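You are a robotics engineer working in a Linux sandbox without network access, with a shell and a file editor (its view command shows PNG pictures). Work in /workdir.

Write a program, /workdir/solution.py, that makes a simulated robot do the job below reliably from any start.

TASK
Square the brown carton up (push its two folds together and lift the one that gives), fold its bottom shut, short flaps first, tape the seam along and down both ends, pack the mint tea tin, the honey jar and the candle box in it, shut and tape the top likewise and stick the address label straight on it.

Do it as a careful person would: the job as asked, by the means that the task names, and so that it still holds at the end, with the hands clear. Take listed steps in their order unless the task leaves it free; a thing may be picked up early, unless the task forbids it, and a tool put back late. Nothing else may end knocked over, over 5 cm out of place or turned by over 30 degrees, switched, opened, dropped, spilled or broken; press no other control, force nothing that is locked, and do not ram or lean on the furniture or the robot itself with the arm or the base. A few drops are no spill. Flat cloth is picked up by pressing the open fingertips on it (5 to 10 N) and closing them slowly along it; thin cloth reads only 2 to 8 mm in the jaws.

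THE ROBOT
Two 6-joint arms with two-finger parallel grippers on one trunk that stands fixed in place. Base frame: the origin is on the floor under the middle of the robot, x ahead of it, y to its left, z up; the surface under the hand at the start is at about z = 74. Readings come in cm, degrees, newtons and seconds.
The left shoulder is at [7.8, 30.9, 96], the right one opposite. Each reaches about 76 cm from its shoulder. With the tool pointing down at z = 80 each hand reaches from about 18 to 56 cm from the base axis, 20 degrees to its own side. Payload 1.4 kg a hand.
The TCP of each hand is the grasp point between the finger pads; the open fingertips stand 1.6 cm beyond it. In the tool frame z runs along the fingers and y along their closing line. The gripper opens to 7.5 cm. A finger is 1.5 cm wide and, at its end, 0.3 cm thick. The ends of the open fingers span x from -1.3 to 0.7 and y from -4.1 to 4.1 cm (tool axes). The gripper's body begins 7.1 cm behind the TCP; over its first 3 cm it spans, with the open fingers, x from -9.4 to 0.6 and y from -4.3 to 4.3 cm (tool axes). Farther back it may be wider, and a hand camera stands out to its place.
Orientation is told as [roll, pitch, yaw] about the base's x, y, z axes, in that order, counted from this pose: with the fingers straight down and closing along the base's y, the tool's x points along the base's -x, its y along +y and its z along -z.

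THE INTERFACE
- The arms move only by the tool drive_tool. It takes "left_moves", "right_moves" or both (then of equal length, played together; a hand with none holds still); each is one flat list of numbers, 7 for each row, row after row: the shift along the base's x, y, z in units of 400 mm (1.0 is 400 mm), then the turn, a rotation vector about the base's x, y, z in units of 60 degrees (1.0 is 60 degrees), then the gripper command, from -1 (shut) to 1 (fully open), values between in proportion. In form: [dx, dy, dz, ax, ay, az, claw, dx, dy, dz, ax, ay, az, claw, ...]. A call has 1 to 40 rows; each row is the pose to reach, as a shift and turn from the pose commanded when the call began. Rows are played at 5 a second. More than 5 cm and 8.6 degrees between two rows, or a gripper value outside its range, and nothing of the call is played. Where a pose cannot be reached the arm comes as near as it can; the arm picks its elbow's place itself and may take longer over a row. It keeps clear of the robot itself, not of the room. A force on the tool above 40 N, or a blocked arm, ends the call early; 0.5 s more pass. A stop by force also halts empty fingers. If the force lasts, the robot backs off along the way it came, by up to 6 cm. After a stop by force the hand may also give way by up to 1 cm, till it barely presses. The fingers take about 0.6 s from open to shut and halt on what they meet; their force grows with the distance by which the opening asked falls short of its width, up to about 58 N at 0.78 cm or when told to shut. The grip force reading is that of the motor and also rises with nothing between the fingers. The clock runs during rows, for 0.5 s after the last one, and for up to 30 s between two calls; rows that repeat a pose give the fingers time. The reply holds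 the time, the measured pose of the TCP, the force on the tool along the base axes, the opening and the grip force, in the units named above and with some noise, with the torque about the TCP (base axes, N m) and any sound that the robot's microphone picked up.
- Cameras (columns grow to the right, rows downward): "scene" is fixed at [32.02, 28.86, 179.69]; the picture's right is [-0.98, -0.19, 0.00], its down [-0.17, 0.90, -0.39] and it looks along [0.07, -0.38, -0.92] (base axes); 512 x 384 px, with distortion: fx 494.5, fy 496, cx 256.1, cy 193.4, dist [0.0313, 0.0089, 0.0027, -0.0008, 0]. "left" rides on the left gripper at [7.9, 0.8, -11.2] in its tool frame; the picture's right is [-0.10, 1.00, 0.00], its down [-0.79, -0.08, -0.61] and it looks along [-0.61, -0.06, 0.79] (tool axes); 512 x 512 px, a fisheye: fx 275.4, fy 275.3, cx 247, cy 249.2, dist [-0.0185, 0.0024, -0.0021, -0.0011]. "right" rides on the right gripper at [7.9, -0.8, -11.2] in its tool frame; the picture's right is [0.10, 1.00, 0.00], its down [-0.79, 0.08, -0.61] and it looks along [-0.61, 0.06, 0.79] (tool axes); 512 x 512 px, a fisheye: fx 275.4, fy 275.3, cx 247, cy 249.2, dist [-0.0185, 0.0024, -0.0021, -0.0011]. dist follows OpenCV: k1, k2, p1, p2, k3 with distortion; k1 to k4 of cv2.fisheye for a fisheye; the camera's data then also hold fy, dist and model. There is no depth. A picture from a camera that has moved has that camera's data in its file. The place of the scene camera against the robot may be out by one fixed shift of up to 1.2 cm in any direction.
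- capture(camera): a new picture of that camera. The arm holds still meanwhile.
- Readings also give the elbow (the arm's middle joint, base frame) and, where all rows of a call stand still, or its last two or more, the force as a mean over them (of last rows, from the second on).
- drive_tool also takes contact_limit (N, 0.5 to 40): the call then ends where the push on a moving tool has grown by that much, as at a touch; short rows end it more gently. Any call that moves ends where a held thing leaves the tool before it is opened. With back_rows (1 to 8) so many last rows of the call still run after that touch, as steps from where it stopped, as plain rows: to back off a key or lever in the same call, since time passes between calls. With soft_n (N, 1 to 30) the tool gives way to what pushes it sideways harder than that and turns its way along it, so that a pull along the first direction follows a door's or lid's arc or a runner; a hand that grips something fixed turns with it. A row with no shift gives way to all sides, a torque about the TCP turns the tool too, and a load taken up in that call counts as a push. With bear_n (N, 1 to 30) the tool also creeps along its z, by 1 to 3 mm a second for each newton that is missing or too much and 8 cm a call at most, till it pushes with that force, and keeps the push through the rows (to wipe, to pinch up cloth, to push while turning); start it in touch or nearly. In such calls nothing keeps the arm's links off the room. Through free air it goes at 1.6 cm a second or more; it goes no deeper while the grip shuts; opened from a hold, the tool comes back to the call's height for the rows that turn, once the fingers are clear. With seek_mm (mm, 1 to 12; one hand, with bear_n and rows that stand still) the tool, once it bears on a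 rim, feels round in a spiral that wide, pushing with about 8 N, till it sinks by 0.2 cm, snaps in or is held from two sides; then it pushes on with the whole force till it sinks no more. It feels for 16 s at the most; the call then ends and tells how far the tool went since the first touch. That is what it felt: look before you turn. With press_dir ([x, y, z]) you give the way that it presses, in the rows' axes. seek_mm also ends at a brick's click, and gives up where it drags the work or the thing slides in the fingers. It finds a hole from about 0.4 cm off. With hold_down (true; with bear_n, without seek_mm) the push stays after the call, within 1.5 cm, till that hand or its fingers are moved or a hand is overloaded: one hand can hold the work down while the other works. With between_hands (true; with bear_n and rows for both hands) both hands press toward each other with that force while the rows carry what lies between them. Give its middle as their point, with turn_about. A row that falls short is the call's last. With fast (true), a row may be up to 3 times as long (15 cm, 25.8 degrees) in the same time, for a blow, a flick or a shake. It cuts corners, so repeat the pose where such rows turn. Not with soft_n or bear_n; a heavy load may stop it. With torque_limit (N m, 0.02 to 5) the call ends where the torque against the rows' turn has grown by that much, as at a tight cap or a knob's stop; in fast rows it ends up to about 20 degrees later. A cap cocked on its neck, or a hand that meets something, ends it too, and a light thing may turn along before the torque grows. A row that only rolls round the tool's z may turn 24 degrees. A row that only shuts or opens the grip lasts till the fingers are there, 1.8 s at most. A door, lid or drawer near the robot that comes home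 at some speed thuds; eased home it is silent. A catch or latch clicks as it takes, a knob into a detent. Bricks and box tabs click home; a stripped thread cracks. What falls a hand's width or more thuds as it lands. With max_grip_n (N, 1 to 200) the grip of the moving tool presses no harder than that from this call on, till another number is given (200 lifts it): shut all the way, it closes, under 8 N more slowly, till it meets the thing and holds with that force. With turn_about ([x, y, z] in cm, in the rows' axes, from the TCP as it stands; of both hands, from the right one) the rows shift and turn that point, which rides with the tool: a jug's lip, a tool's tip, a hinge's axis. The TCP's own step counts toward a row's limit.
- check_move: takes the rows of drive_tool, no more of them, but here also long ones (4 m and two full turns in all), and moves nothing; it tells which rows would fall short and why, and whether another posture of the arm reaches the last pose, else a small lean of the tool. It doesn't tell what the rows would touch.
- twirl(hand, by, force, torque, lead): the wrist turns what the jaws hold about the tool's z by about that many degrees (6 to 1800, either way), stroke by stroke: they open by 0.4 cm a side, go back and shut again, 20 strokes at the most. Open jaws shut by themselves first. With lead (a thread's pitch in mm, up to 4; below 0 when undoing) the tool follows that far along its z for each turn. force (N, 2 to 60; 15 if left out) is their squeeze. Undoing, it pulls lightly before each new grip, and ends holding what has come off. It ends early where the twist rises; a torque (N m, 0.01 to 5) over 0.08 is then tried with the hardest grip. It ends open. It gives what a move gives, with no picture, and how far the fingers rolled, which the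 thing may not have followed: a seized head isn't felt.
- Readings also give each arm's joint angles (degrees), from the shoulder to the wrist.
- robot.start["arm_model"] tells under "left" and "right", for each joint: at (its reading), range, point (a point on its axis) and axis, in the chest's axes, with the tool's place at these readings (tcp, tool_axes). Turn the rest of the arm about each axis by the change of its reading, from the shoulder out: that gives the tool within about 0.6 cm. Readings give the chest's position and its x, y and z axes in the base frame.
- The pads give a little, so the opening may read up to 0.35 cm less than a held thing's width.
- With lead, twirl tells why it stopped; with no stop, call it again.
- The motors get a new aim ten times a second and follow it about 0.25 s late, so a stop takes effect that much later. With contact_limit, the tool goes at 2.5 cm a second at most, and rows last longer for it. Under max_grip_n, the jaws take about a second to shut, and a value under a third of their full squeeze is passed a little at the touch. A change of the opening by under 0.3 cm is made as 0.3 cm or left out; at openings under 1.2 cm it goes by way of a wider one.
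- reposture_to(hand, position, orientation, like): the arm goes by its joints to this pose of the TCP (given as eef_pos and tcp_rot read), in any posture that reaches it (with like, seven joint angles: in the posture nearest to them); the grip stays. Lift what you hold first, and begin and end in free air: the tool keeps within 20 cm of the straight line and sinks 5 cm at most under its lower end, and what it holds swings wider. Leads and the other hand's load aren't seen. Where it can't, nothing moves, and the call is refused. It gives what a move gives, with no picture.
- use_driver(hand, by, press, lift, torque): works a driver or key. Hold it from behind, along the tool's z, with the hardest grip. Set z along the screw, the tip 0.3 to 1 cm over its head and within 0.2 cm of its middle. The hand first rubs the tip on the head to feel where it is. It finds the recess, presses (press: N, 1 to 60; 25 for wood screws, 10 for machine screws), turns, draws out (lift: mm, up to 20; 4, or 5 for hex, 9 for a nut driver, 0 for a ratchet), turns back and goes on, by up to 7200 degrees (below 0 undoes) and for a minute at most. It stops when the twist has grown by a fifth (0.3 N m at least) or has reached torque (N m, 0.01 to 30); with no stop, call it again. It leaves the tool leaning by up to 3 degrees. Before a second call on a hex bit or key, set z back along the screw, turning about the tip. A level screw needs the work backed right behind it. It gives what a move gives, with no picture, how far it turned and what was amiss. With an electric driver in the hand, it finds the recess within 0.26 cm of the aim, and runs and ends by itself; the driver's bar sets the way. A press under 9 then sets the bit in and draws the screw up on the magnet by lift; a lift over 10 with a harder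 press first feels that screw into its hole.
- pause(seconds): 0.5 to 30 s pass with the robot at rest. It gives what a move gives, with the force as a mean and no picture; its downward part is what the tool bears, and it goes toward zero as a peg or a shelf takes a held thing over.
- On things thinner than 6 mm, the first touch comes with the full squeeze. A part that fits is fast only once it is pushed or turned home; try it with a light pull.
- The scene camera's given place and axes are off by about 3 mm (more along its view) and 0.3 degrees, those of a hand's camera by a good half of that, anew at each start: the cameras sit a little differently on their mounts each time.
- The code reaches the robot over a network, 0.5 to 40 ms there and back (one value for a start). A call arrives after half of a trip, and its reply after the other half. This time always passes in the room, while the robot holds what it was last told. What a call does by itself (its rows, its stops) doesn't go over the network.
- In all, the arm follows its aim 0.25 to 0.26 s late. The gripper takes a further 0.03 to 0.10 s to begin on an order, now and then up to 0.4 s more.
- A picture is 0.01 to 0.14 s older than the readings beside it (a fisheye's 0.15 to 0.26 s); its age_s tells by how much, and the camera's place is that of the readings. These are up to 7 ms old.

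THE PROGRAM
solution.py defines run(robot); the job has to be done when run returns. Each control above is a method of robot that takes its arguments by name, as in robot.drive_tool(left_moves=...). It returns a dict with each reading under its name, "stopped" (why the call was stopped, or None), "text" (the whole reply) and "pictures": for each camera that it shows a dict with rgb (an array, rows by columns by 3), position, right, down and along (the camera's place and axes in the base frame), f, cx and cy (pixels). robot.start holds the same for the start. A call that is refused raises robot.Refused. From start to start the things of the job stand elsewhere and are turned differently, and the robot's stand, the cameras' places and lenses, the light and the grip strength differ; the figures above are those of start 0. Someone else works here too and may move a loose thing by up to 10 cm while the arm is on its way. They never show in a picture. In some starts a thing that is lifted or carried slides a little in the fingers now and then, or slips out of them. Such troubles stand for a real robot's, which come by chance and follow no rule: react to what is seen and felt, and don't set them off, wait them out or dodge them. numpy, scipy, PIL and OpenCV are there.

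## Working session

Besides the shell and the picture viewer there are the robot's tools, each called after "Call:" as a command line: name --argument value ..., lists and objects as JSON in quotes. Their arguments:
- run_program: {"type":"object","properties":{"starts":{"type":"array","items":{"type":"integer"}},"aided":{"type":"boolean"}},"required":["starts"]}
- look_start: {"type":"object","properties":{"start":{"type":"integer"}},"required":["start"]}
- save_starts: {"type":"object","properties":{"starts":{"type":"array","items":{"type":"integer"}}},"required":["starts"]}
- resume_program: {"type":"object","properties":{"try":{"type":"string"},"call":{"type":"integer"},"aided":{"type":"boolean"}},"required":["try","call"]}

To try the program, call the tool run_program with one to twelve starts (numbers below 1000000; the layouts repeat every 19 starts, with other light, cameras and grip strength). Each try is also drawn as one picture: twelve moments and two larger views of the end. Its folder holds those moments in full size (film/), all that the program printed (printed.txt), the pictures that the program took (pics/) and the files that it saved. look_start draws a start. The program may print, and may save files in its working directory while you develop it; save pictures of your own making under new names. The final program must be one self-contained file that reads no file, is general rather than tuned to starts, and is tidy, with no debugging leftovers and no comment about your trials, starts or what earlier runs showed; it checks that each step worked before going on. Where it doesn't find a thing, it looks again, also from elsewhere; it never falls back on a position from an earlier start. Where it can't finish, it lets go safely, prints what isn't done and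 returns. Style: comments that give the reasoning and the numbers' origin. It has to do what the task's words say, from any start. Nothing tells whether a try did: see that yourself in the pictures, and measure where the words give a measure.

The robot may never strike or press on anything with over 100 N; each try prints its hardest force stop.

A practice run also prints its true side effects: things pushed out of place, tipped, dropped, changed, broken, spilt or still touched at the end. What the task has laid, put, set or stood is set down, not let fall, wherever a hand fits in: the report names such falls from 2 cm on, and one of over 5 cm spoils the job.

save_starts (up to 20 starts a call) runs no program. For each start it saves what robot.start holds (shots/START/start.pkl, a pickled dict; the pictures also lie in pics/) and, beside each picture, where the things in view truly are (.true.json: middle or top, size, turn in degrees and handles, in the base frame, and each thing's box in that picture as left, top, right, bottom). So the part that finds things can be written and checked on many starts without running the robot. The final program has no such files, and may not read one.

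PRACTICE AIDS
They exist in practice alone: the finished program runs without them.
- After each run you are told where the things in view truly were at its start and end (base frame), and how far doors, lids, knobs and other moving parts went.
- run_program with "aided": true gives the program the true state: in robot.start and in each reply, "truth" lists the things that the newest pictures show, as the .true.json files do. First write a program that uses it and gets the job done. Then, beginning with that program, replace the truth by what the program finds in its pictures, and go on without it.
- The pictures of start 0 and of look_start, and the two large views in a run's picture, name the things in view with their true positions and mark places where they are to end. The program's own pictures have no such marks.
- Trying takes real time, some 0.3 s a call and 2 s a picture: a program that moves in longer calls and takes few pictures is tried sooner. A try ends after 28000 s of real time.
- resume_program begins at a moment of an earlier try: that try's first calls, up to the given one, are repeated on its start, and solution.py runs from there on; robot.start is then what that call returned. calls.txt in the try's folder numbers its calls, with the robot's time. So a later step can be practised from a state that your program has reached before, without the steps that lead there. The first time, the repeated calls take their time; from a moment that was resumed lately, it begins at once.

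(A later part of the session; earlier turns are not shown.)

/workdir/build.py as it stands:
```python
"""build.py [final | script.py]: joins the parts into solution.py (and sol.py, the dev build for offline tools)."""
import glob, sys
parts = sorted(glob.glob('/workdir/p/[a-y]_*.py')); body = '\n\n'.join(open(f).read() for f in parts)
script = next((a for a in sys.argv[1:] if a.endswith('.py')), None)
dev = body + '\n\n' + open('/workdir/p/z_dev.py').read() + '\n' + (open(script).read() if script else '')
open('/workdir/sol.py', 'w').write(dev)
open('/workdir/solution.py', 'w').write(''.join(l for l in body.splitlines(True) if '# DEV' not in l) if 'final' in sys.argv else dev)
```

```bash
cd /workdir && grep -c '!!' /tmp/a.txt /tmp/b.txt; ls; wc -l p/*.py; cat s1.py; cat sm.sh
```

```text
/tmp/a.txt:0
/tmp/b.txt:0
a.txt
b.txt
ba.py
ba2.py
ba3.py
ba4.py
ba5.py
build.py
cal
cal.py
data.py
dd.sh
dry.py
e.py
e1.py
e2.py
e3.py
e4.py
ed.py
fake.py
fitf.py
fitm.py
fl2.py
fl_data.py
fl_test.py
flaps.pkl
flcases.pkl
hd.py
i_square_clasp.bak
last.sh
lay.py
lg.sh
lint.py
lo.sh
lq.sh
lr.sh
mem.py
mont.py
mv.py
mv2.py
op.py
op2.py
over.py
p
p_bak102
p_bak_ctx10
p_bak_ctx11
p_bak_ctx7
p_bak_ctx8
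p_bak_ctx9
ph.sh
pics
plot.py
q1.py
q10.py
q11.py
q12.py
q13.py
q14.py
q15.py
q16.py
q17.py
q18.py
q19.py
q2.py
q20.py
q21.py
q22.py
q23.py
q24.py
q3.py
q4.py
q5.py
q6.py
q7.py
q8.py
q9.py
runs
s1.py
short.sh
shots
sight.pkl
sight102.pkl
sk.sh
sl.sh
sm.sh
sol.py
solution.py
src
st.py
start0
statics.py
t.py
t1.py
t10.py
t11.py
t12.py
t13.py
t14.py
t2.py
t3.py
t4.py
t5.py
t6.py
t7.py
t8.py
t9.py
v
x1.py
x2.py
xw.py
zoom.py
   226 p/a_base.py
   304 p/b_robot.py
   322 p/c_plan.py
    87 p/d_calib.py
   176 p/e_things.py
   166 p/f_see.py
   170 p/g_bench.py
   122 p/h_gun.py
   417 p/i_square.py
   153 p/j_flaps.py
   262 p/k_tape.py
   122 p/l_pack.py
    91 p/m_label.py
   130 p/n_run.py
   106 p/z_dev.py
  2854 total
DSTEPS = dict(zip('aside open square bottom tape over spread tin jar candles top tape2 label press back'.split(), [*STEPS.values(), put_gun_back]))
def dev_steps(bench, first, last='back'):
    names = list(DSTEPS)
    for k in names[names.index(first):names.index(last) + 1]: attempt(bench, DSTEPS[k]); mark(bench, k)
    if last == 'back': withdraw(bench)
def dev_main(robot):
    bench = dev_survey(robot); mark(bench, 'survey'); dev_steps(bench, 'aside')
#!/bin/bash
# sm.sh RUN [STARTS]: marks and retries
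r=$(printf %03d $1); shift
for d in $(ls -d runs/${r}_start* | sort -V); do s=${d##*start}; if [ $# -gt 0 ] && [[ ! " $* " =~ " $s " ]]; then continue; fi
echo "== $s: $(grep -a "^MARK" $d/out.txt | awk '{printf "%s:%s ", $2, $4}')"
awk '/^\[[0-9]+\]/{n=$1} /^MARK/{m=$2} /RETRY|Error|^NOT DONE/{print "   ", m, n, substr($0, 1, 250)}' $d/out.txt | sed 's/  !! RETRY//; s/hand out of reach, approached as far as the arm can//' | head -${H:-8}
done
```

```bash
cd /workdir && python3 build.py s1.py && wc solution.py && df -h /workdir | tail -1 && free -m
```

```text
  2890  20102 147123 solution.py
/dev/vda        252G  8.1G   74G  10% /
               total        used        free      shared  buff/cache   available
Mem:            3984         376        3194          13         679        3608
Swap:              0           0           0
```

Call:
run_program --starts '[3058,3077,3040,3041,3042,3048,3052,3056]' --aided true

```text
start 3058: the program ran to its end; ended at 1808 s after 1820 calls; force stops 0; side effects: none; picture: runs/141_start3058/film.png
truly, at the start (base frame, cm): brown carton middle [40.7, -8.1, 74.2], turned -85.0 degrees; mint tea tin middle [31.5, 24.4, 78.0], turned -90.0 degrees; brown carton inside top [36.5, -8.5, 81.8], turned -85.0 degrees; honey jar middle [31.5, 17.0, 77.8], turned -90.0 degrees; candle box middle [31.5, 9.6, 77.1], turned 0.0 degrees; address label middle [49.4, 17.0, 81.5], turned -90.0 degrees; brown carton left bottom flap middle [32.2, -5.3, 74.8], turned to 0.0 degrees (shut 90.0, open 0.0); brown carton front bottom flap middle [32.1, -8.8, 74.2], turned to 0.0 degrees (shut 90.0, open 0.0); gift tray middle [31.5, 17.0, 74.7], turned -90.0 degrees; brown carton left wall middle [40.4,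 -4.6, 74.8], turned to 2.0 degrees (shut 90.0, open 0.0); brown carton back bottom flap middle [33.3, -23.8, 75.1], turned to 0.0 degrees (shut 90.0, open 0.0); brown carton right bottom flap middle [34.0, -27.2, 74.4], turned to -0.0 degrees (shut 90.0, open 0.0); brown carton back wall middle [41.9, -23.1, 75.1], turned to 178.0 degrees (shut 90.0, open 0.0); label feeder middle [52.0, 17.0, 77.7], turned -90.0 degrees; brown carton left top flap middle [48.7, -4.0, 74.8], turned to 0.0 degrees (shut 90.0, open 0.0); brown carton right wall middle [42.2, -26.6, 74.4], turned to 2.0 degrees (shut 90.0, open 0.0)
truly, at the end (base frame, cm): brown carton middle [45.5, -15.2, 79.0], turned -57.0 degrees; address label middle [36.5, -21.1, 84.1], turned -148.0 degrees; brown carton back top flap middle [36.2, -22.0, 83.8], turned to 90.1 degrees (shut 90.0, open 0.0); brown carton right top flap middle [43.1, -26.0, 82.9], turned to 97.3 degrees (shut 90.0, open 0.0); brown carton back wall middle [33.0, -24.1, 79.0], turned to 92.4 degrees (shut 90.0, open 0.0); red tape gun middle [40.7, -50.3, 76.9], turned 1.0 degrees; brown carton right wall middle [45.3, -29.1, 79.0], turned to 87.6 degrees (shut 90.0, open 0.0); brown carton front top flap middle [42.3, -17.3, 83.9], turned to 89.1 degrees (shut 90.0, open 0.0); brown carton left top flap middle [35.4, -13.4, 83.4], turned to 89.8 degrees (shut 90.0, open 0.0); brown carton back bottom flap middle [36.2, -22.0, 74.2], turned to 90.0 degrees (shut 90.0, open 0.0); brown carton left wall middle [33.1, -10.3, 79.0], turned to 87.6 degrees (shut 90.0, open 0.0); gift tray middle [31.5, 17.0, 74.7], turned -90.0 degrees
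truly, parts that move: brown carton left bottom flap turns from 90 (shut) to 0 (open) degrees: 0 at the start, -1.4 to 154.5 on the way, 89.7 at the end; brown carton front bottom flap turns from 90 (shut) to 0 (open) degrees: 0 at the start, -51.5 to 90.4 on the way, 90 at the end; brown carton left wall turns from 90 (shut) to 0 (open) degrees: 2 at the start, 2 to 135 on the way, 87.6 at the end; brown carton back bottom flap turns from 90 (shut) to 0 (open) degrees: 0 at the start, -51.8 to 90.5 on the way, 90 at the end; brown carton right bottom flap turns from 90 (shut) to 0 (open) degrees: -0 at the start, -0 to 159.5 on the way, 93.2 at the end; brown carton back wall turns from 90 (shut) to 0 (open) degrees: 178 at the start, 45 to 178 on the way, 92.4 at the end; brown carton left top flap turns from 90 (shut) to 0 (open) degrees: 0 at the start, -57.8 to 103.4 on the way, 89.8 at the end; brown carton right wall turns from 90 (shut) to 0 (open) degrees: 2 at the start, 2 to 135 on the way, 87.6 at the end
wall 2540 cpu 128

start 3077: the program ran to its end; ended at 1616 s after 1637 calls; force stops 0; side effects: none; picture: runs/141_start3077/film.png
truly, at the start (base frame, cm): brown carton middle [40.7, -8.1, 74.2], turned -85.0 degrees; mint tea tin middle [31.5, 24.4, 78.0], turned -90.0 degrees; brown carton inside top [36.5, -8.5, 81.8], turned -85.0 degrees; honey jar middle [31.5, 17.0, 77.8], turned -90.0 degrees; candle box middle [31.5, 9.6, 77.1], turned 0.0 degrees; address label middle [49.4, 17.0, 81.5], turned -90.0 degrees; brown carton front bottom flap middle [32.1, -8.8, 74.2], turned to 0.0 degrees (shut 90.0, open 0.0); brown carton back bottom flap middle [33.3, -23.8, 75.1], turned to 0.0 degrees (shut 90.0,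 open 0.0); brown carton left bottom flap middle [32.2, -5.3, 74.8], turned to 0.0 degrees (shut 90.0, open 0.0); gift tray middle [31.5, 17.0, 74.7], turned -90.0 degrees; brown carton back wall middle [41.9, -23.1, 75.1], turned to 178.0 degrees (shut 90.0, open 0.0); brown carton right bottom flap middle [34.0, -27.2, 74.4], turned to -0.0 degrees (shut 90.0, open 0.0); brown carton left wall middle [40.4, -4.6, 74.8], turned to 2.0 degrees (shut 90.0, open 0.0); brown carton right wall middle [42.2, -26.6, 74.4], turned to 2.0 degrees (shut 90.0, open 0.0); brown carton front top flap middle [49.3, -7.5, 74.2], turned to 0.0 degrees (shut 90.0, open 0.0); brown carton back top flap middle [50.5, -22.4, 75.1], turned to 0.0 degrees (shut 90.0, open 0.0)
truly, at the end (base frame, cm): brown carton middle [45.9, -15.4, 79.0], turned -57.0 degrees; address label middle [37.4, -20.3, 84.3], turned -147.0 degrees; brown carton back top flap middle [36.5, -22.2, 83.8], turned to 90.1 degrees (shut 90.0, open 0.0); brown carton right top flap middle [43.5, -26.1, 82.9], turned to 98.1 degrees (shut 90.0, open 0.0); brown carton back wall middle [33.3, -24.2, 79.0], turned to 92.5 degrees (shut 90.0, open 0.0); red tape gun middle [41.6, -50.5, 76.9], turned 1.0 degrees; brown carton right wall middle [45.6, -29.2, 79.0], turned to 87.5 degrees (shut 90.0, open 0.0); brown carton front top flap middle [42.7, -17.5, 83.9], turned to 88.5 degrees (shut 90.0, open 0.0); brown carton left top flap middle [35.7, -13.5, 83.4], turned to 89.8 degrees (shut 90.0, open 0.0); brown carton back bottom flap middle [36.5, -22.2, 74.2], turned to 90.0 degrees (shut 90.0, open 0.0); brown carton left wall middle [33.5, -10.4, 79.0], turned to 87.5 degrees (shut 90.0, open 0.0); gift tray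 middle [31.5, 17.0, 74.7], turned -90.0 degrees
truly, parts that move: brown carton front bottom flap turns from 90 (shut) to 0 (open) degrees: 0 at the start, -50 to 90.5 on the way, 90 at the end; brown carton back bottom flap turns from 90 (shut) to 0 (open) degrees: 0 at the start, -55.2 to 90.2 on the way, 90 at the end; brown carton left bottom flap turns from 90 (shut) to 0 (open) degrees: 0 at the start, -2 to 157.7 on the way, 89.7 at the end; brown carton back wall turns from 90 (shut) to 0 (open) degrees: 178 at the start, 45 to 178 on the way, 92.5 at the end; brown carton right bottom flap turns from 90 (shut) to 0 (open) degrees: -0 at the start, -0 to 159 on the way, 92.4 at the end; brown carton left wall turns from 90 (shut) to 0 (open) degrees: 2 at the start, 2 to 135 on the way, 87.5 at the end; brown carton right wall turns from 90 (shut) to 0 (open) degrees: 2 at the start, 2 to 135 on the way, 87.5 at the end; brown carton front top flap turns from 90 (shut) to 0 (open) degrees: 0 at the start, -46.7 to 90.3 on the way, 88.5 at the end
wall 2289 cpu 118

start 3040: the program ran to its end; ended at 1602 s after 1580 calls; force stops 1, the hardest at 42 N; side effects: none; picture: runs/141_start3040/film.png
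truly, at the start (base frame, cm): brown carton middle [40.9, -18.6, 74.2], turned -93.0 degrees; mint tea tin middle [34.6, 16.5, 78.0], turned -92.0 degrees; brown carton inside top [36.7, -18.4, 81.8], turned -93.0 degrees; honey jar middle [34.4, 9.1, 77.8], turned -92.0 degrees; candle box middle [34.1, 1.7, 77.1], turned -2.0 degrees; address label middle [53.9, 17.1, 81.5], turned -107.0 degrees; brown carton front bottom flap middle [32.3, -18.1, 74.2], turned to 0.0 degrees (shut 90.0, open 0.0); brown carton left bottom flap middle [32.8, -14.7, 74.8], turned to 0.0 degrees (shut 90.0, open 0.0); brown carton back bottom flap middle [31.4, -33.1, 75.1], turned to 0.0 degrees (shut 90.0, open 0.0); brown carton left wall middle [41.1, -15.1, 74.8], turned to 2.0 degrees (shut 90.0, open 0.0); brown carton back wall middle [40.0, -33.6, 75.1], turned to 178.0 degrees (shut 90.0, open 0.0); brown carton front top flap middle [49.5, -19.1, 74.2], turned to 0.0 degrees (shut 90.0, open 0.0); brown carton left top flap middle [49.3, -15.6, 74.8], turned to 0.0 degrees (shut 90.0, open 0.0); brown carton back top flap middle [48.6, -34.1, 75.1], turned to 0.0 degrees (shut 90.0, open 0.0); red tape gun middle [44.3, -52.2, 76.9], turned -7.0 degrees; gift tray middle [34.4, 9.1, 74.7], turned -92.0 degrees
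truly, at the end (base frame, cm): brown carton middle [43.9, -14.7, 79.0], turned -55.0 degrees; address label middle [35.6, -21.2, 84.0], turned -145.0 degrees; brown carton back top flap middle [34.7, -21.7, 83.8], turned to 90.2 degrees (shut 90.0, open 0.0); brown carton right top flap middle [41.9, -25.4, 82.8], turned to 99.2 degrees (shut 90.0, open 0.0); brown carton back wall middle [31.6, -23.9, 79.0], turned to 92.1 degrees (shut 90.0, open 0.0); red tape gun middle [44.3, -52.0, 76.9], turned -6.0 degrees; brown carton right wall middle [44.1, -28.5, 79.0], turned to 87.9 degrees (shut 90.0, open 0.0); brown carton front top flap middle [40.8, -16.9, 83.8], turned to 90.0 degrees (shut 90.0, open 0.0); brown carton left top flap middle [33.6, -13.2, 83.4], turned to 89.9 degrees (shut 90.0, open 0.0); brown carton back bottom flap middle [34.7, -21.7, 74.2], turned to 90.0 degrees (shut 90.0, open 0.0); label feeder middle [50.1, 19.2, 77.7], turned -112.0 degrees; brown carton left wall middle [31.3, -10.1, 79.0], turned to 87.9 degrees (shut 90.0, open 0.0)
truly, parts that move: brown carton front bottom flap turns from 90 (shut) to 0 (open) degrees: 0 at the start, -54.1 to 90.4 on the way, 90 at the end; brown carton left bottom flap turns from 90 (shut) to 0 (open) degrees: 0 at the start, 0 to 153.6 on the way, 89.7 at the end; brown carton back bottom flap turns from 90 (shut) to 0 (open) degrees: 0 at the start, -52 to 90.6 on the way, 90 at the end; brown carton left wall turns from 90 (shut) to 0 (open) degrees: 2 at the start, 2 to 135 on the way, 87.9 at the end; brown carton back wall turns from 90 (shut) to 0 (open) degrees: 178 at the start, 45 to 178 on the way, 92.1 at the end; brown carton front top flap turns from 90 (shut) to 0 (open)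 degrees: 0 at the start, -61.3 to 90.3 on the way, 90 at the end; brown carton left top flap turns from 90 (shut) to 0 (open) degrees: 0 at the start, -67 to 104.9 on the way, 89.9 at the end; brown carton back top flap turns from 90 (shut) to 0 (open) degrees: 0 at the start, -63.2 to 90.6 on the way, 90.2 at the end
wall 2340 cpu 118

start 3041: the program ran to its end; ended at 1208 s after 1113 calls; force stops 0; side effects: none; picture: runs/141_start3041/film.png
truly, at the start (base frame, cm): brown carton middle [33.0, -18.2, 74.2], turned -116.0 degrees; mint tea tin middle [26.2, 20.3, 78.0], turned -75.0 degrees; brown carton inside top [29.2, -16.3, 81.8], turned -116.0 degrees; honey jar middle [28.1, 13.2, 77.8], turned -75.0 degrees; candle box middle [30.0, 6.0, 77.1], turned 15.0 degrees; address label middle [45.9, 7.9, 81.5], turned -99.0 degrees; gift tray middle [28.1, 13.2, 74.7], turned -75.0 degrees; label feeder middle [48.5, 7.6, 77.7], turned -99.0 degrees; brown carton left wall middle [34.6, -15.0, 74.8], turned to 2.0 degrees (shut 90.0, open 0.0); brown carton left bottom flap middle [27.2, -11.3, 74.8], turned to 0.0 degrees (shut 90.0, open 0.0); brown carton front bottom flap middle [25.3, -14.3, 74.2], turned to 0.0 degrees (shut 90.0, open 0.0); brown carton left top flap middle [42.0, -18.7, 74.8], turned to 0.0 degrees (shut 90.0, open 0.0); brown carton front top flap middle [40.7, -22.0, 74.2], turned to 0.0 degrees (shut 90.0, open 0.0); brown carton back wall middle [26.3, -31.6, 75.1], turned to 178.0 degrees (shut 90.0, open 0.0); brown carton back bottom flap middle [18.6, -27.7, 75.1], turned to 0.0 degrees (shut 90.0, open 0.0); brown carton back top flap middle [34.1, -35.4, 75.1], turned to 0.0 degrees (shut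 90.0, open 0.0)
truly, at the end (base frame, cm): brown carton middle [43.3, -8.8, 79.0], turned -54.0 degrees; mint tea tin middle [35.2, -6.0, 78.1], turned -55.0 degrees; honey jar middle [31.9, 15.8, 77.1], turned -167.0 degrees; candle box middle [30.0, 6.0, 77.1], turned 15.0 degrees; address label middle [45.9, 7.9, 81.5], turned -99.0 degrees; brown carton back top flap middle [29.8, -19.2, 87.2], turned to -26.6 degrees (shut 90.0, open 0.0); brown carton right top flap middle [45.2, -24.3, 86.5], turned to -35.8 degrees (shut 90.0, open 0.0); red tape gun middle [38.5, -62.2, 76.9], turned 12.0 degrees; brown carton back wall middle [31.2, -18.2, 79.0], turned to 92.5 degrees (shut 90.0, open 0.0); brown carton right wall middle [43.8, -22.6, 79.0], turned to 87.5 degrees (shut 90.0, open 0.0); brown carton right bottom flap middle [41.5, -19.6, 74.7], turned to 92.5 degrees (shut 90.0, open 0.0); brown carton back bottom flap middle [34.3, -16.0, 74.2], turned to 90.0 degrees (shut 90.0, open 0.0); gift tray middle [28.1, 13.2, 74.7], turned -75.0 degrees; brown carton front top flap middle [44.9, -7.6, 87.1], turned to -30.6 degrees (shut 90.0, open 0.0); brown carton left top flap middle [29.5, -2.8, 86.6], turned to -33.1 degrees (shut 90.0, open 0.0)
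truly, parts that move: brown carton left wall turns from 90 (shut) to 0 (open) degrees: 2 at the start, 2 to 135 on the way, 87.5 at the end; brown carton left bottom flap turns from 90 (shut) to 0 (open) degrees: 0 at the start, 0 to 159.5 on the way, 89.9 at the end; brown carton front bottom flap turns from 90 (shut) to 0 (open) degrees: 0 at the start, -48.9 to 90.5 on the way, 90.2 at the end; brown carton left top flap turns from 90 (shut) to 0 (open) degrees: 0 at the start, -58.9 to 2 on the way, -33.1 at the end; brown carton front top flap turns from 90 (shut) to 0 (open) degrees: 0 at the start, -44.3 to 1.3 on the way, -30.6 at the end; brown carton back wall turns from 90 (shut) to 0 (open) degrees: 178 at the start, 45 to 178 on the way, 92.5 at the end; brown carton back bottom flap turns from 90 (shut) to 0 (open) degrees: 0 at the start, -58.1 to 90.5 on the way, 90 at the end; brown carton back top flap turns from 90 (shut) to 0 (open) degrees: 0 at the start, -47.8 to 2.1 on the way, -26.6 at the end
EXC
wall 1628 cpu 124

start 3042: the program ran to its end; ended at 1598 s after 1604 calls; force stops 0; side effects: none; picture: runs/141_start3042/film.png
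truly, at the start (base frame, cm): brown carton middle [33.2, -12.8, 74.2], turned -94.0 degrees; mint tea tin middle [28.1, 5.7, 78.0], turned 95.0 degrees; brown carton inside top [29.0, -12.5, 81.8], turned -94.0 degrees; honey jar middle [27.5, 13.1, 77.8], turned 95.0 degrees; candle box middle [26.8, 20.5, 77.1], turned -175.0 degrees; address label middle [42.4, 10.8, 81.5], turned -73.0 degrees; gift tray middle [27.5, 13.1, 74.7], turned 95.0 degrees; brown carton left wall middle [33.5, -9.3, 74.8], turned to 2.0 degrees (shut 90.0, open 0.0); brown carton left bottom flap middle [25.3, -8.7, 74.8], turned to 0.0 degrees (shut 90.0, open 0.0); brown carton front bottom flap middle [24.6, -12.2, 74.2], turned to 0.0 degrees (shut 90.0, open 0.0); label feeder middle [44.9, 11.6, 77.7], turned -73.0 degrees; brown carton left top flap middle [41.7, -9.9, 74.8], turned to 0.0 degrees (shut 90.0, open 0.0); brown carton front top flap middle [41.8, -13.4, 74.2], turned to 0.0 degrees (shut 90.0, open 0.0); brown carton back wall middle [32.1, -27.8, 75.1], turned to 178.0 degrees (shut 90.0, open 0.0); brown carton back bottom flap middle [23.5, -27.1, 75.1], turned to 0.0 degrees (shut 90.0, open 0.0); brown carton back top flap middle [40.7, -28.4, 75.1], turned to 0.0 degrees (shut 90.0, open 0.0)
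truly, at the end (base frame, cm): brown carton middle [44.9, -15.4, 79.0], turned -56.0 degrees; address label middle [36.2, -21.3, 84.1], turned -146.0 degrees; red tape gun middle [35.3, -52.7, 76.9], turned 11.0 degrees; brown carton back top flap middle [35.5, -22.1, 83.8], turned to 90.1 degrees (shut 90.0, open 0.0); brown carton right top flap middle [42.7, -26.0, 83.0], turned to 96.9 degrees (shut 90.0, open 0.0); brown carton back wall middle [32.3, -24.2, 79.0], turned to 91.6 degrees (shut 90.0, open 0.0); brown carton right wall middle [44.8, -29.1, 79.0], turned to 88.4 degrees (shut 90.0, open 0.0); brown carton front top flap middle [41.7, -17.5, 83.8], turned to 89.5 degrees (shut 90.0, open 0.0); brown carton left top flap middle [34.6, -13.6, 83.4], turned to 89.8 degrees (shut 90.0, open 0.0); brown carton back bottom flap middle [35.5, -22.1, 74.2], turned to 90.0 degrees (shut 90.0, open 0.0); brown carton left wall middle [32.4, -10.5, 79.0], turned to 88.4 degrees (shut 90.0, open 0.0); gift tray middle [27.5, 13.1, 74.7], turned 95.0 degrees
truly, parts that move: brown carton left wall turns from 90 (shut) to 0 (open) degrees: 2 at the start, 2 to 135 on the way, 88.4 at the end; brown carton left bottom flap turns from 90 (shut) to 0 (open) degrees: 0 at the start, 0 to 158.6 on the way, 89.7 at the end; brown carton front bottom flap turns from 90 (shut) to 0 (open) degrees: 0 at the start, -55.9 to 90.6 on the way, 90 at the end; brown carton left top flap turns from 90 (shut) to 0 (open) degrees: 0 at the start, -61.2 to 106.8 on the way, 89.8 at the end; brown carton front top flap turns from 90 (shut) to 0 (open) degrees: 0 at the start, -70.8 to 89.5 on the way, 89.5 at the end; brown carton back wall turns from 90 (shut) to 0 (open) degrees: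 178 at the start, 45 to 178 on the way, 91.6 at the end; brown carton back bottom flap turns from 90 (shut) to 0 (open) degrees: 0 at the start, -50.4 to 90.6 on the way, 90 at the end; brown carton back top flap turns from 90 (shut) to 0 (open) degrees: 0 at the start, -63.5 to 90.6 on the way, 90.1 at the end
wall 2306 cpu 114

start 3048: the program ran to its end; ended at 1519 s after 1550 calls; force stops 0; side effects: none; picture: runs/141_start3048/film.png
truly, at the start (base frame, cm): brown carton middle [34.4, -19.7, 74.2], turned -119.0 degrees; mint tea tin middle [26.8, 19.5, 78.0], turned -85.0 degrees; brown carton inside top [30.8, -17.6, 81.8], turned -119.0 degrees; honey jar middle [27.4, 12.1, 77.8], turned -85.0 degrees; candle box middle [28.1, 4.8, 77.1], turned 5.0 degrees; address label middle [43.6, 6.5, 81.5], turned -94.0 degrees; gift tray middle [27.4, 12.1, 74.7], turned -85.0 degrees; label feeder middle [46.2, 6.4, 77.7], turned -94.0 degrees; brown carton left bottom flap middle [29.0, -12.6, 74.8], turned to 0.0 degrees (shut 90.0, open 0.0); brown carton front bottom flap middle [26.9, -15.5, 74.2], turned to 0.0 degrees (shut 90.0, open 0.0); brown carton left wall middle [36.2, -16.6, 74.8], turned to 2.0 degrees (shut 90.0, open 0.0); brown carton back bottom flap middle [19.6, -28.5, 75.1], turned to 0.0 degrees (shut 90.0, open 0.0); brown carton back wall middle [27.1, -32.8, 75.1], turned to 178.0 degrees (shut 90.0, open 0.0); brown carton left top flap middle [43.4, -20.7, 74.8], turned to 0.0 degrees (shut 90.0, open 0.0); brown carton front top flap middle [42.0, -23.9, 74.2], turned to 0.0 degrees (shut 90.0, open 0.0); brown carton back top flap middle [34.6, -37.0, 75.1], turned to 0.0 degrees (shut 90.0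, open 0.0)
truly, at the end (base frame, cm): brown carton middle [44.4, -14.9, 79.0], turned -56.0 degrees; address label middle [35.9, -20.1, 84.1], turned -147.0 degrees; red tape gun middle [32.0, -55.5, 76.9], turned 7.0 degrees; brown carton back top flap middle [35.2, -21.8, 83.8], turned to 90.2 degrees (shut 90.0, open 0.0); brown carton right top flap middle [42.2, -25.6, 82.9], turned to 98.1 degrees (shut 90.0, open 0.0); brown carton back wall middle [32.0, -23.9, 79.0], turned to 92.4 degrees (shut 90.0, open 0.0); brown carton right wall middle [44.4, -28.7, 79.0], turned to 87.6 degrees (shut 90.0, open 0.0); brown carton front top flap middle [41.3, -17.0, 83.8], turned to 89.5 degrees (shut 90.0, open 0.0); brown carton left top flap middle [34.2, -13.2, 83.4], turned to 89.8 degrees (shut 90.0, open 0.0); brown carton back bottom flap middle [35.2, -21.8, 74.2], turned to 90.0 degrees (shut 90.0, open 0.0); brown carton left wall middle [32.0, -10.1, 79.0], turned to 87.6 degrees (shut 90.0, open 0.0)
truly, parts that move: brown carton left bottom flap turns from 90 (shut) to 0 (open) degrees: 0 at the start, -0.6 to 159.7 on the way, 89.7 at the end; brown carton front bottom flap turns from 90 (shut) to 0 (open) degrees: 0 at the start, -49.6 to 90.5 on the way, 90 at the end; brown carton left wall turns from 90 (shut) to 0 (open) degrees: 2 at the start, 2 to 135 on the way, 87.6 at the end; brown carton back bottom flap turns from 90 (shut) to 0 (open) degrees: 0 at the start, -56.9 to 90.5 on the way, 90 at the end; brown carton back wall turns from 90 (shut) to 0 (open) degrees: 178 at the start, 45 to 178 on the way, 92.4 at the end; brown carton left top flap turns from 90 (shut) to 0 (open) degrees: 0 at the start, -64.6 to 106.5 on the way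, 89.8 at the end; brown carton front top flap turns from 90 (shut) to 0 (open) degrees: 0 at the start, -50.8 to 90.3 on the way, 89.5 at the end; brown carton back top flap turns from 90 (shut) to 0 (open) degrees: 0 at the start, -65.2 to 90.5 on the way, 90.2 at the end
wall 2213 cpu 116

start 3052: the program ran to its end; ended at 1659 s after 1731 calls; force stops 0; side effects: none; picture: runs/141_start3052/film.png
truly, at the start (base frame, cm): brown carton middle [35.8, -4.8, 74.2], turned -92.0 degrees; mint tea tin middle [32.3, 28.3, 78.0], turned -75.0 degrees; brown carton inside top [31.6, -4.6, 81.8], turned -92.0 degrees; honey jar middle [34.3, 21.2, 77.8], turned -75.0 degrees; candle box middle [36.2, 14.1, 77.1], turned 15.0 degrees; address label middle [49.5, 25.7, 81.5], turned -84.0 degrees; gift tray middle [34.3, 21.2, 74.7], turned -75.0 degrees; brown carton left bottom flap middle [27.7, -1.0, 74.8], turned to 0.0 degrees (shut 90.0, open 0.0); brown carton front bottom flap middle [27.1, -4.4, 74.2], turned to 0.0 degrees (shut 90.0, open 0.0); brown carton left wall middle [35.9, -1.3, 74.8], turned to 2.0 degrees (shut 90.0, open 0.0); label feeder middle [52.1, 26.0, 77.7], turned -84.0 degrees; brown carton back bottom flap middle [26.6, -19.4, 75.1], turned to 0.0 degrees (shut 90.0, open 0.0); brown carton left top flap middle [44.1, -1.6, 74.8], turned to 0.0 degrees (shut 90.0, open 0.0); brown carton back wall middle [35.2, -19.8, 75.1], turned to 178.0 degrees (shut 90.0, open 0.0); brown carton front top flap middle [44.4, -5.1, 74.2], turned to 0.0 degrees (shut 90.0, open 0.0); brown carton right bottom flap middle [26.8, -23.0, 74.4], turned to -0.0 degrees (shut 90.0, open 0.0)
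truly, at the end (base frame, cm): brown carton middle [44.1, -14.3, 79.0], turned -57.0 degrees; address label middle [36.1, -18.9, 84.0], turned -146.0 degrees; red tape gun middle [37.9, -43.1, 76.9], turned 23.0 degrees; brown carton back top flap middle [34.8, -21.1, 83.8], turned to 90.1 degrees (shut 90.0, open 0.0); brown carton right top flap middle [41.8, -25.0, 82.9], turned to 97.9 degrees (shut 90.0, open 0.0); brown carton back wall middle [31.6, -23.1, 79.0], turned to 92.4 degrees (shut 90.0, open 0.0); brown carton right wall middle [43.9, -28.1, 79.0], turned to 87.6 degrees (shut 90.0, open 0.0); brown carton front top flap middle [40.9, -16.4, 83.8], turned to 90.2 degrees (shut 90.0, open 0.0); gift tray middle [34.3, 21.2, 74.7], turned -75.0 degrees; label feeder middle [52.1, 26.0, 77.7], turned -84.0 degrees
truly, parts that move: brown carton left bottom flap turns from 90 (shut) to 0 (open) degrees: 0 at the start, 0 to 156.6 on the way, 89.7 at the end; brown carton front bottom flap turns from 90 (shut) to 0 (open) degrees: 0 at the start, -49.7 to 90.4 on the way, 90 at the end; brown carton left wall turns from 90 (shut) to 0 (open) degrees: 2 at the start, 2 to 135 on the way, 87.6 at the end; brown carton back bottom flap turns from 90 (shut) to 0 (open) degrees: 0 at the start, -55.1 to 90.6 on the way, 90 at the end; brown carton left top flap turns from 90 (shut) to 0 (open) degrees: 0 at the start, -55.9 to 105.8 on the way, 89.8 at the end; brown carton back wall turns from 90 (shut) to 0 (open) degrees: 178 at the start, 45 to 178 on the way, 92.4 at the end; brown carton front top flap turns from 90 (shut) to 0 (open) degrees: 0 at the start, -58.3 to 90.2 on the way, 90.2 at the end; brown carton right bottom flap turns from 90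 (shut) to 0 (open) degrees: -0 at the start, -2.5 to 166.2 on the way, 97.4 at the end
wall 2376 cpu 118

start 3056: the program ran to its end; ended at 1550 s after 1547 calls; force stops 0; side effects: none; picture: runs/141_start3056/film.png
truly, at the start (base frame, cm): brown carton middle [32.5, -11.0, 74.2], turned -90.0 degrees; mint tea tin middle [26.5, 24.4, 78.0], turned -90.0 degrees; brown carton inside top [28.3, -11.0, 81.8], turned -90.0 degrees; honey jar middle [26.5, 17.0, 77.8], turned -90.0 degrees; candle box middle [26.5, 9.6, 77.1], turned 0.0 degrees; address label middle [44.4, 17.0, 81.5], turned -90.0 degrees; brown carton left wall middle [32.5, -7.5, 74.8], turned to 2.0 degrees (shut 90.0, open 0.0); brown carton left bottom flap middle [24.3, -7.5, 74.8], turned to 0.0 degrees (shut 90.0, open 0.0); brown carton front bottom flap middle [23.9, -11.0, 74.2], turned to 0.0 degrees (shut 90.0, open 0.0); brown carton left top flap middle [40.8, -7.5, 74.8], turned to 0.0 degrees (shut 90.0, open 0.0); brown carton front top flap middle [41.2, -11.0, 74.2], turned to 0.0 degrees (shut 90.0, open 0.0); brown carton back wall middle [32.5, -26.0, 75.1], turned to 178.0 degrees (shut 90.0, open 0.0); brown carton back bottom flap middle [23.9, -26.0, 75.1], turned to 0.0 degrees (shut 90.0, open 0.0); brown carton back top flap middle [41.2, -26.0, 75.1], turned to 0.0 degrees (shut 90.0, open 0.0); gift tray middle [26.5, 17.0, 74.7], turned -90.0 degrees; brown carton right wall middle [32.5, -29.5, 74.4], turned to 2.0 degrees (shut 90.0, open 0.0)
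truly, at the end (base frame, cm): brown carton middle [44.3, -15.1, 79.0], turned -57.0 degrees; address label middle [35.8, -20.8, 84.1], turned -147.0 degrees; red tape gun middle [35.7, -49.6, 76.9], turned 1.0 degrees; brown carton back top flap middle [35.0, -22.0, 83.8], turned to 90.2 degrees (shut 90.0, open 0.0); brown carton right top flap middle [42.0, -25.9, 82.9], turned to 98.2 degrees (shut 90.0, open 0.0); brown carton back wall middle [31.8, -24.1, 79.0], turned to 92.4 degrees (shut 90.0, open 0.0); brown carton right wall middle [44.2, -29.0, 79.0], turned to 87.6 degrees (shut 90.0, open 0.0); brown carton front top flap middle [41.1, -17.2, 83.9], turned to 88.9 degrees (shut 90.0, open 0.0); brown carton left top flap middle [34.1, -13.4, 83.4], turned to 89.8 degrees (shut 90.0, open 0.0); brown carton back bottom flap middle [35.0, -22.0, 74.2], turned to 90.0 degrees (shut 90.0, open 0.0); gift tray middle [26.5, 17.0, 74.7], turned -90.0 degrees; label feeder middle [47.0, 17.0, 77.7], turned -90.0 degrees
truly, parts that move: brown carton left wall turns from 90 (shut) to 0 (open) degrees: 2 at the start, 2 to 135 on the way, 87.6 at the end; brown carton left bottom flap turns from 90 (shut) to 0 (open) degrees: 0 at the start, 0 to 154.4 on the way, 89.7 at the end; brown carton front bottom flap turns from 90 (shut) to 0 (open) degrees: 0 at the start, -48.4 to 90.4 on the way, 89.9 at the end; brown carton left top flap turns from 90 (shut) to 0 (open) degrees: 0 at the start, -57.5 to 104.7 on the way, 89.8 at the end; brown carton front top flap turns from 90 (shut) to 0 (open) degrees: 0 at the start, -57.8 to 89 on the way, 88.9 at the end; brown carton back wall turns from 90 (shut) to 0 (open) degrees: 178 at the start, 45 to 178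 on the way, 92.4 at the end; brown carton back bottom flap turns from 90 (shut) to 0 (open) degrees: 0 at the start, -57.4 to 90.5 on the way, 90 at the end; brown carton back top flap turns from 90 (shut) to 0 (open) degrees: 0 at the start, -59.6 to 90.5 on the way, 90.2 at the end
wall 2243 cpu 112
```

```bash
cd /workdir; ./sm.sh 141; python3 st.py 141; tail -30 runs/141_start3041/out.txt | cut -c1-300
```

```text
== 3040: survey:121 aside:153 open:202 square:282 bottom:506 tape:673 over:741 spread:845 tin:887 jar:925 candles:992 top:1198 tape2:1409 label:1518 press:1542 back:1576 
    tape2 [1444]  stopped in row 13 (left hand): the held thing left the tool; the commanded pose is now the measured one ['lay_label', 'move', 'follow', 'play_easing', 'play', 'drive', 'drive']
    tape2 [1461]  stopped in row 21 (left hand): the force on the tool passed its limit at 42 N (the readings are from after the stop); the commanded pose is now the measured one ['lay_label', 'approach', 'bring', 'travel', 'play', 'drive', 'drive']
== 3041: survey:121 aside:145 open:196 square:276 bottom:500 tape:673 over:749 spread:887 tin:933 
    over [785]  the right hand is held up ['spread_flaps', 'bend_until', 'push_flaps', 'follow']
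    tin [949]  the honey jar does not stay where it is ['<lambda>', 'pack', 'put_in', 'pick_up', 'approach']
    tin [992]  stopped in row 6 (right hand): the held thing left the tool; the commanded pose is now the measured one ['<lambda>', 'pack', 'put_in', 'travel', 'play', 'drive', 'drive']
    tin [1039]  the fingers missed the honey jar ['<lambda>', 'pack', 'put_in', 'pick_up']
    tin [1072]  the fingers missed the honey jar ['<lambda>', 'pack', 'put_in', 'pick_up']
    tin [1107]  the honey jar does not stay where it is ['<lambda>', 'pack', 'put_in', 'pick_up', 'approach']
== 3042: survey:121 aside:153 open:202 square:284 bottom:567 tape:738 over:814 spread:926 tin:972 jar:1012 candles:1056 top:1272 tape2:1491 label:1542 press:1568 back:1600 
    square [482]  the left hand is held up ['fold_bottom', 'fold_shut', 'push_flaps', 'follow']
== 3048: survey:121 aside:149 open:200 square:280 bottom:496 tape:667 over:739 spread:839 tin:883 jar:933 candles:1010 top:1228 tape2:1445 label:1492 press:1516 back:1546 
== 3052: survey:121 aside:151 open:200 square:278 bottom:498 tape:891 over:963 spread:1067 tin:1111 jar:1149 candles:1195 top:1409 tape2:1624 label:1673 press:1697 back:1727 
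    bottom [658]  the tape gun does not roll along the carton ['<lambda>', 'tape_seam', 'roll']
== 3056: survey:121 aside:151 open:200 square:280 bottom:494 tape:663 over:737 spread:835 tin:881 jar:917 candles:963 top:1227 tape2:1434 label:1485 press:1511 back:1543 
== 3058: survey:121 aside:147 open:196 square:276 bottom:504 tape:894 over:1011 spread:1113 tin:1159 jar:1205 candles:1280 top:1500 tape2:1715 label:1760 press:1786 back:1816 
    bottom [676]  the carton's left end is not taped ['<lambda>', 'tape_seam', 'check_tape']
    tape [937]  the carton does not tip over ['turn_over', 'tip_over']
== 3077: survey:121 aside:151 open:200 square:280 bottom:589 tape:760 over:834 spread:938 tin:984 jar:1030 candles:1109 top:1315 tape2:1530 label:1573 press:1599 back:1633 
    square [440]  stopped in row 8 (left hand): the held thing left the tool; the commanded pose is now the measured one ['fold_bottom', 'fold_shut', 'push_flaps', 'bring', 'travel', 'play', 'drive', 'drive']
lateral T-is: sight, right end, seam>0, seam -1..-6, seam<-8, left air, left press | true v min max on left | first press w | snaps at
141/3040   0.3   0.1   0.4   0.3   0.2   0.2   0.1 | 0.0 0.2 | 2.8 | (-13 0.8 -0.7 L55)
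141/3040   0.3   0.3   0.3   0.3   0.2   0.0  -0.3 | -0.3 -0.2 | 2.5 | (13 0.4 0.2 L125) (-13 -0.3 -0.4 L36) (-16 0.2 9.5 L60)
141/3041   0.1   0.2   0.0   0.0  -0.2  -0.2  -0.2 | -0.4 -0.1 | 3.1 | (-13 0.3 -0.6 L55)
141/3042   0.2   0.1   0.2   0.2   0.2   0.2   0.4 | 0.3 0.4 | 3.1 | (-13 0.5 -0.6 L55)
141/3042   0.3   0.2   0.2   0.2  -0.0   0.4   0.6 | 0.3 0.7 | 3.0 | (13 0.1 0.1 L125) (-13 0.7 0.1 L35) (-13 1.1 -0.8 L55)
141/3048   0.4  -0.0   0.2   0.3   0.4   0.3   0.3 | 0.1 0.3 | 3.0 | (-16 0.9 9.7 L61)
141/3048   0.3   0.2   0.3   0.4   0.4   0.1   0.2 | -0.1 0.1 | 2.8 | (13 0.4 1.7 L123) (-13 0.0 -0.1 L35) (-16 0.5 9.6 L60)
141/3052   0.2   0.1   0.2   0.3   0.1   0.1   0.4 | 0.2 0.4 | 4.4 | (8 -1.9 9.7 L94)
141/3052   0.3   0.2   0.2   0.3   0.0   0.1   0.2 | 0.8 1.1 | 3.0 | (-13 1.0 -0.7 L55)
141/3056   0.6   0.3   0.4   0.5   0.2   0.2   0.3 | 0.3 0.5 | 3.0 | (-16 0.7 9.7 L60)
141/3056   0.2   0.2   0.3   0.4   0.2   0.3   0.3 | 0.2 0.4 | 2.8 | (13 0.6 2.1 L123) (-13 0.3 -0.2 L36) (-13 1.1 -0.8 L55)
141/3058   0.5   0.2   0.1  -0.2  -0.3  -0.4  -0.6 | -1.9 -0.5 | 4.4 | (8 -2.3 9.6 L95)
141/3058   0.2  -0.2   0.1   0.0  -0.1  -0.2  -0.3 | 0.2 0.3 | 3.8 | (-13 1.0 0.3 L53)
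141/3077   0.3  -0.3   0.1  -0.2  -0.1  -0.2  -0.2 | -0.3 0.1 | 3.4 | (-13 0.3 -0.7 L54)
141/3077   0.3   0.7   0.4   0.1  -0.1  -0.0   0.2 | -0.0 0.3 | 3.2 | (13 1.1 1.0 L124) (-13 -0.0 -1.8 L34) (-13 0.6 -1.1 L53)
[1111] l 28.1 44.7 103.1 e 0.1 0.2 0.2 F 1 -1 -3 gap 2.84 | rb=92 Bt=-27 rt=-36 ft=-31 lt=-33 th=88 43.3 -8.8 79.0 y-54 t90
[1113] r 27.8 -44.3 103.2 e 0.1 -0.1 0.3 F 1 1 -3 | rb=92 Bt=-27 rt=-36 ft=-31 lt=-33 th=88 43.3 -8.8 79.0 y-54 t90
Traceback (most recent call last):
  File "solution.py", line 2854, in run
    try: dev_main(Spy(robot))
         ~~~~~~~~^^^^^^^^^^^^
  File "solution.py", line 2890, in dev_main
    bench = dev_survey(robot); mark(bench, 'survey'); dev_steps(bench, 'aside')
                                                      ~~~~~~~~~^^^^^^^^^^^^^^^^
  File "solution.py", line 2887, in dev_steps
    for k in names[names.index(first):names.index(last) + 1]: attempt(bench, DSTEPS[k]); mark(bench, k)
                                                              ~~~~~~~^^^^^^^^^^^^^^^^^^
  File "solution.py", line 2756, in attempt
    raise last
  File "solution.py", line 2750, in attempt
    return step(bench)
  File "solution.py", line 2716, in <lambda>
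    **{f'pack the {good.name}': lambda bench, name=good.name: pack(bench, name) for good in GOODS},
                                                              ~~~~^^^^^^^^^^^^^
  File "solution.py", line 2544, in pack
    put_in(bench, arm, name)
    ~~~~~~^^^^^^^^^^^^^^^^^^
  File "solution.py", line 2508, in put_in
    pick_up(bench, arm, name, grip, (gap + 1, size[1] - 0.05), 20, balls(filling, 1.15), (2, filling.mean(0)))
    ~~~~~~~^^^^^^^^^^^^^^^^^^^^^^^^^^^^^^^^^^^^^^^^^^^^^^^^^^^^^^^^^^^^^^^^^^^^^^^^^^^^^^^^^^^^^^^^^^^^^^^^^^^
  File "solution.py", line 1484, in pick_up
    thing = bench.approach(name, hover, gap=gaps[0])
  File "solution.py", line 1394, in approach
    raise Trouble(f'the {name} does not stay where it is')
<run_path>.Trouble: the honey jar does not stay where it is
```

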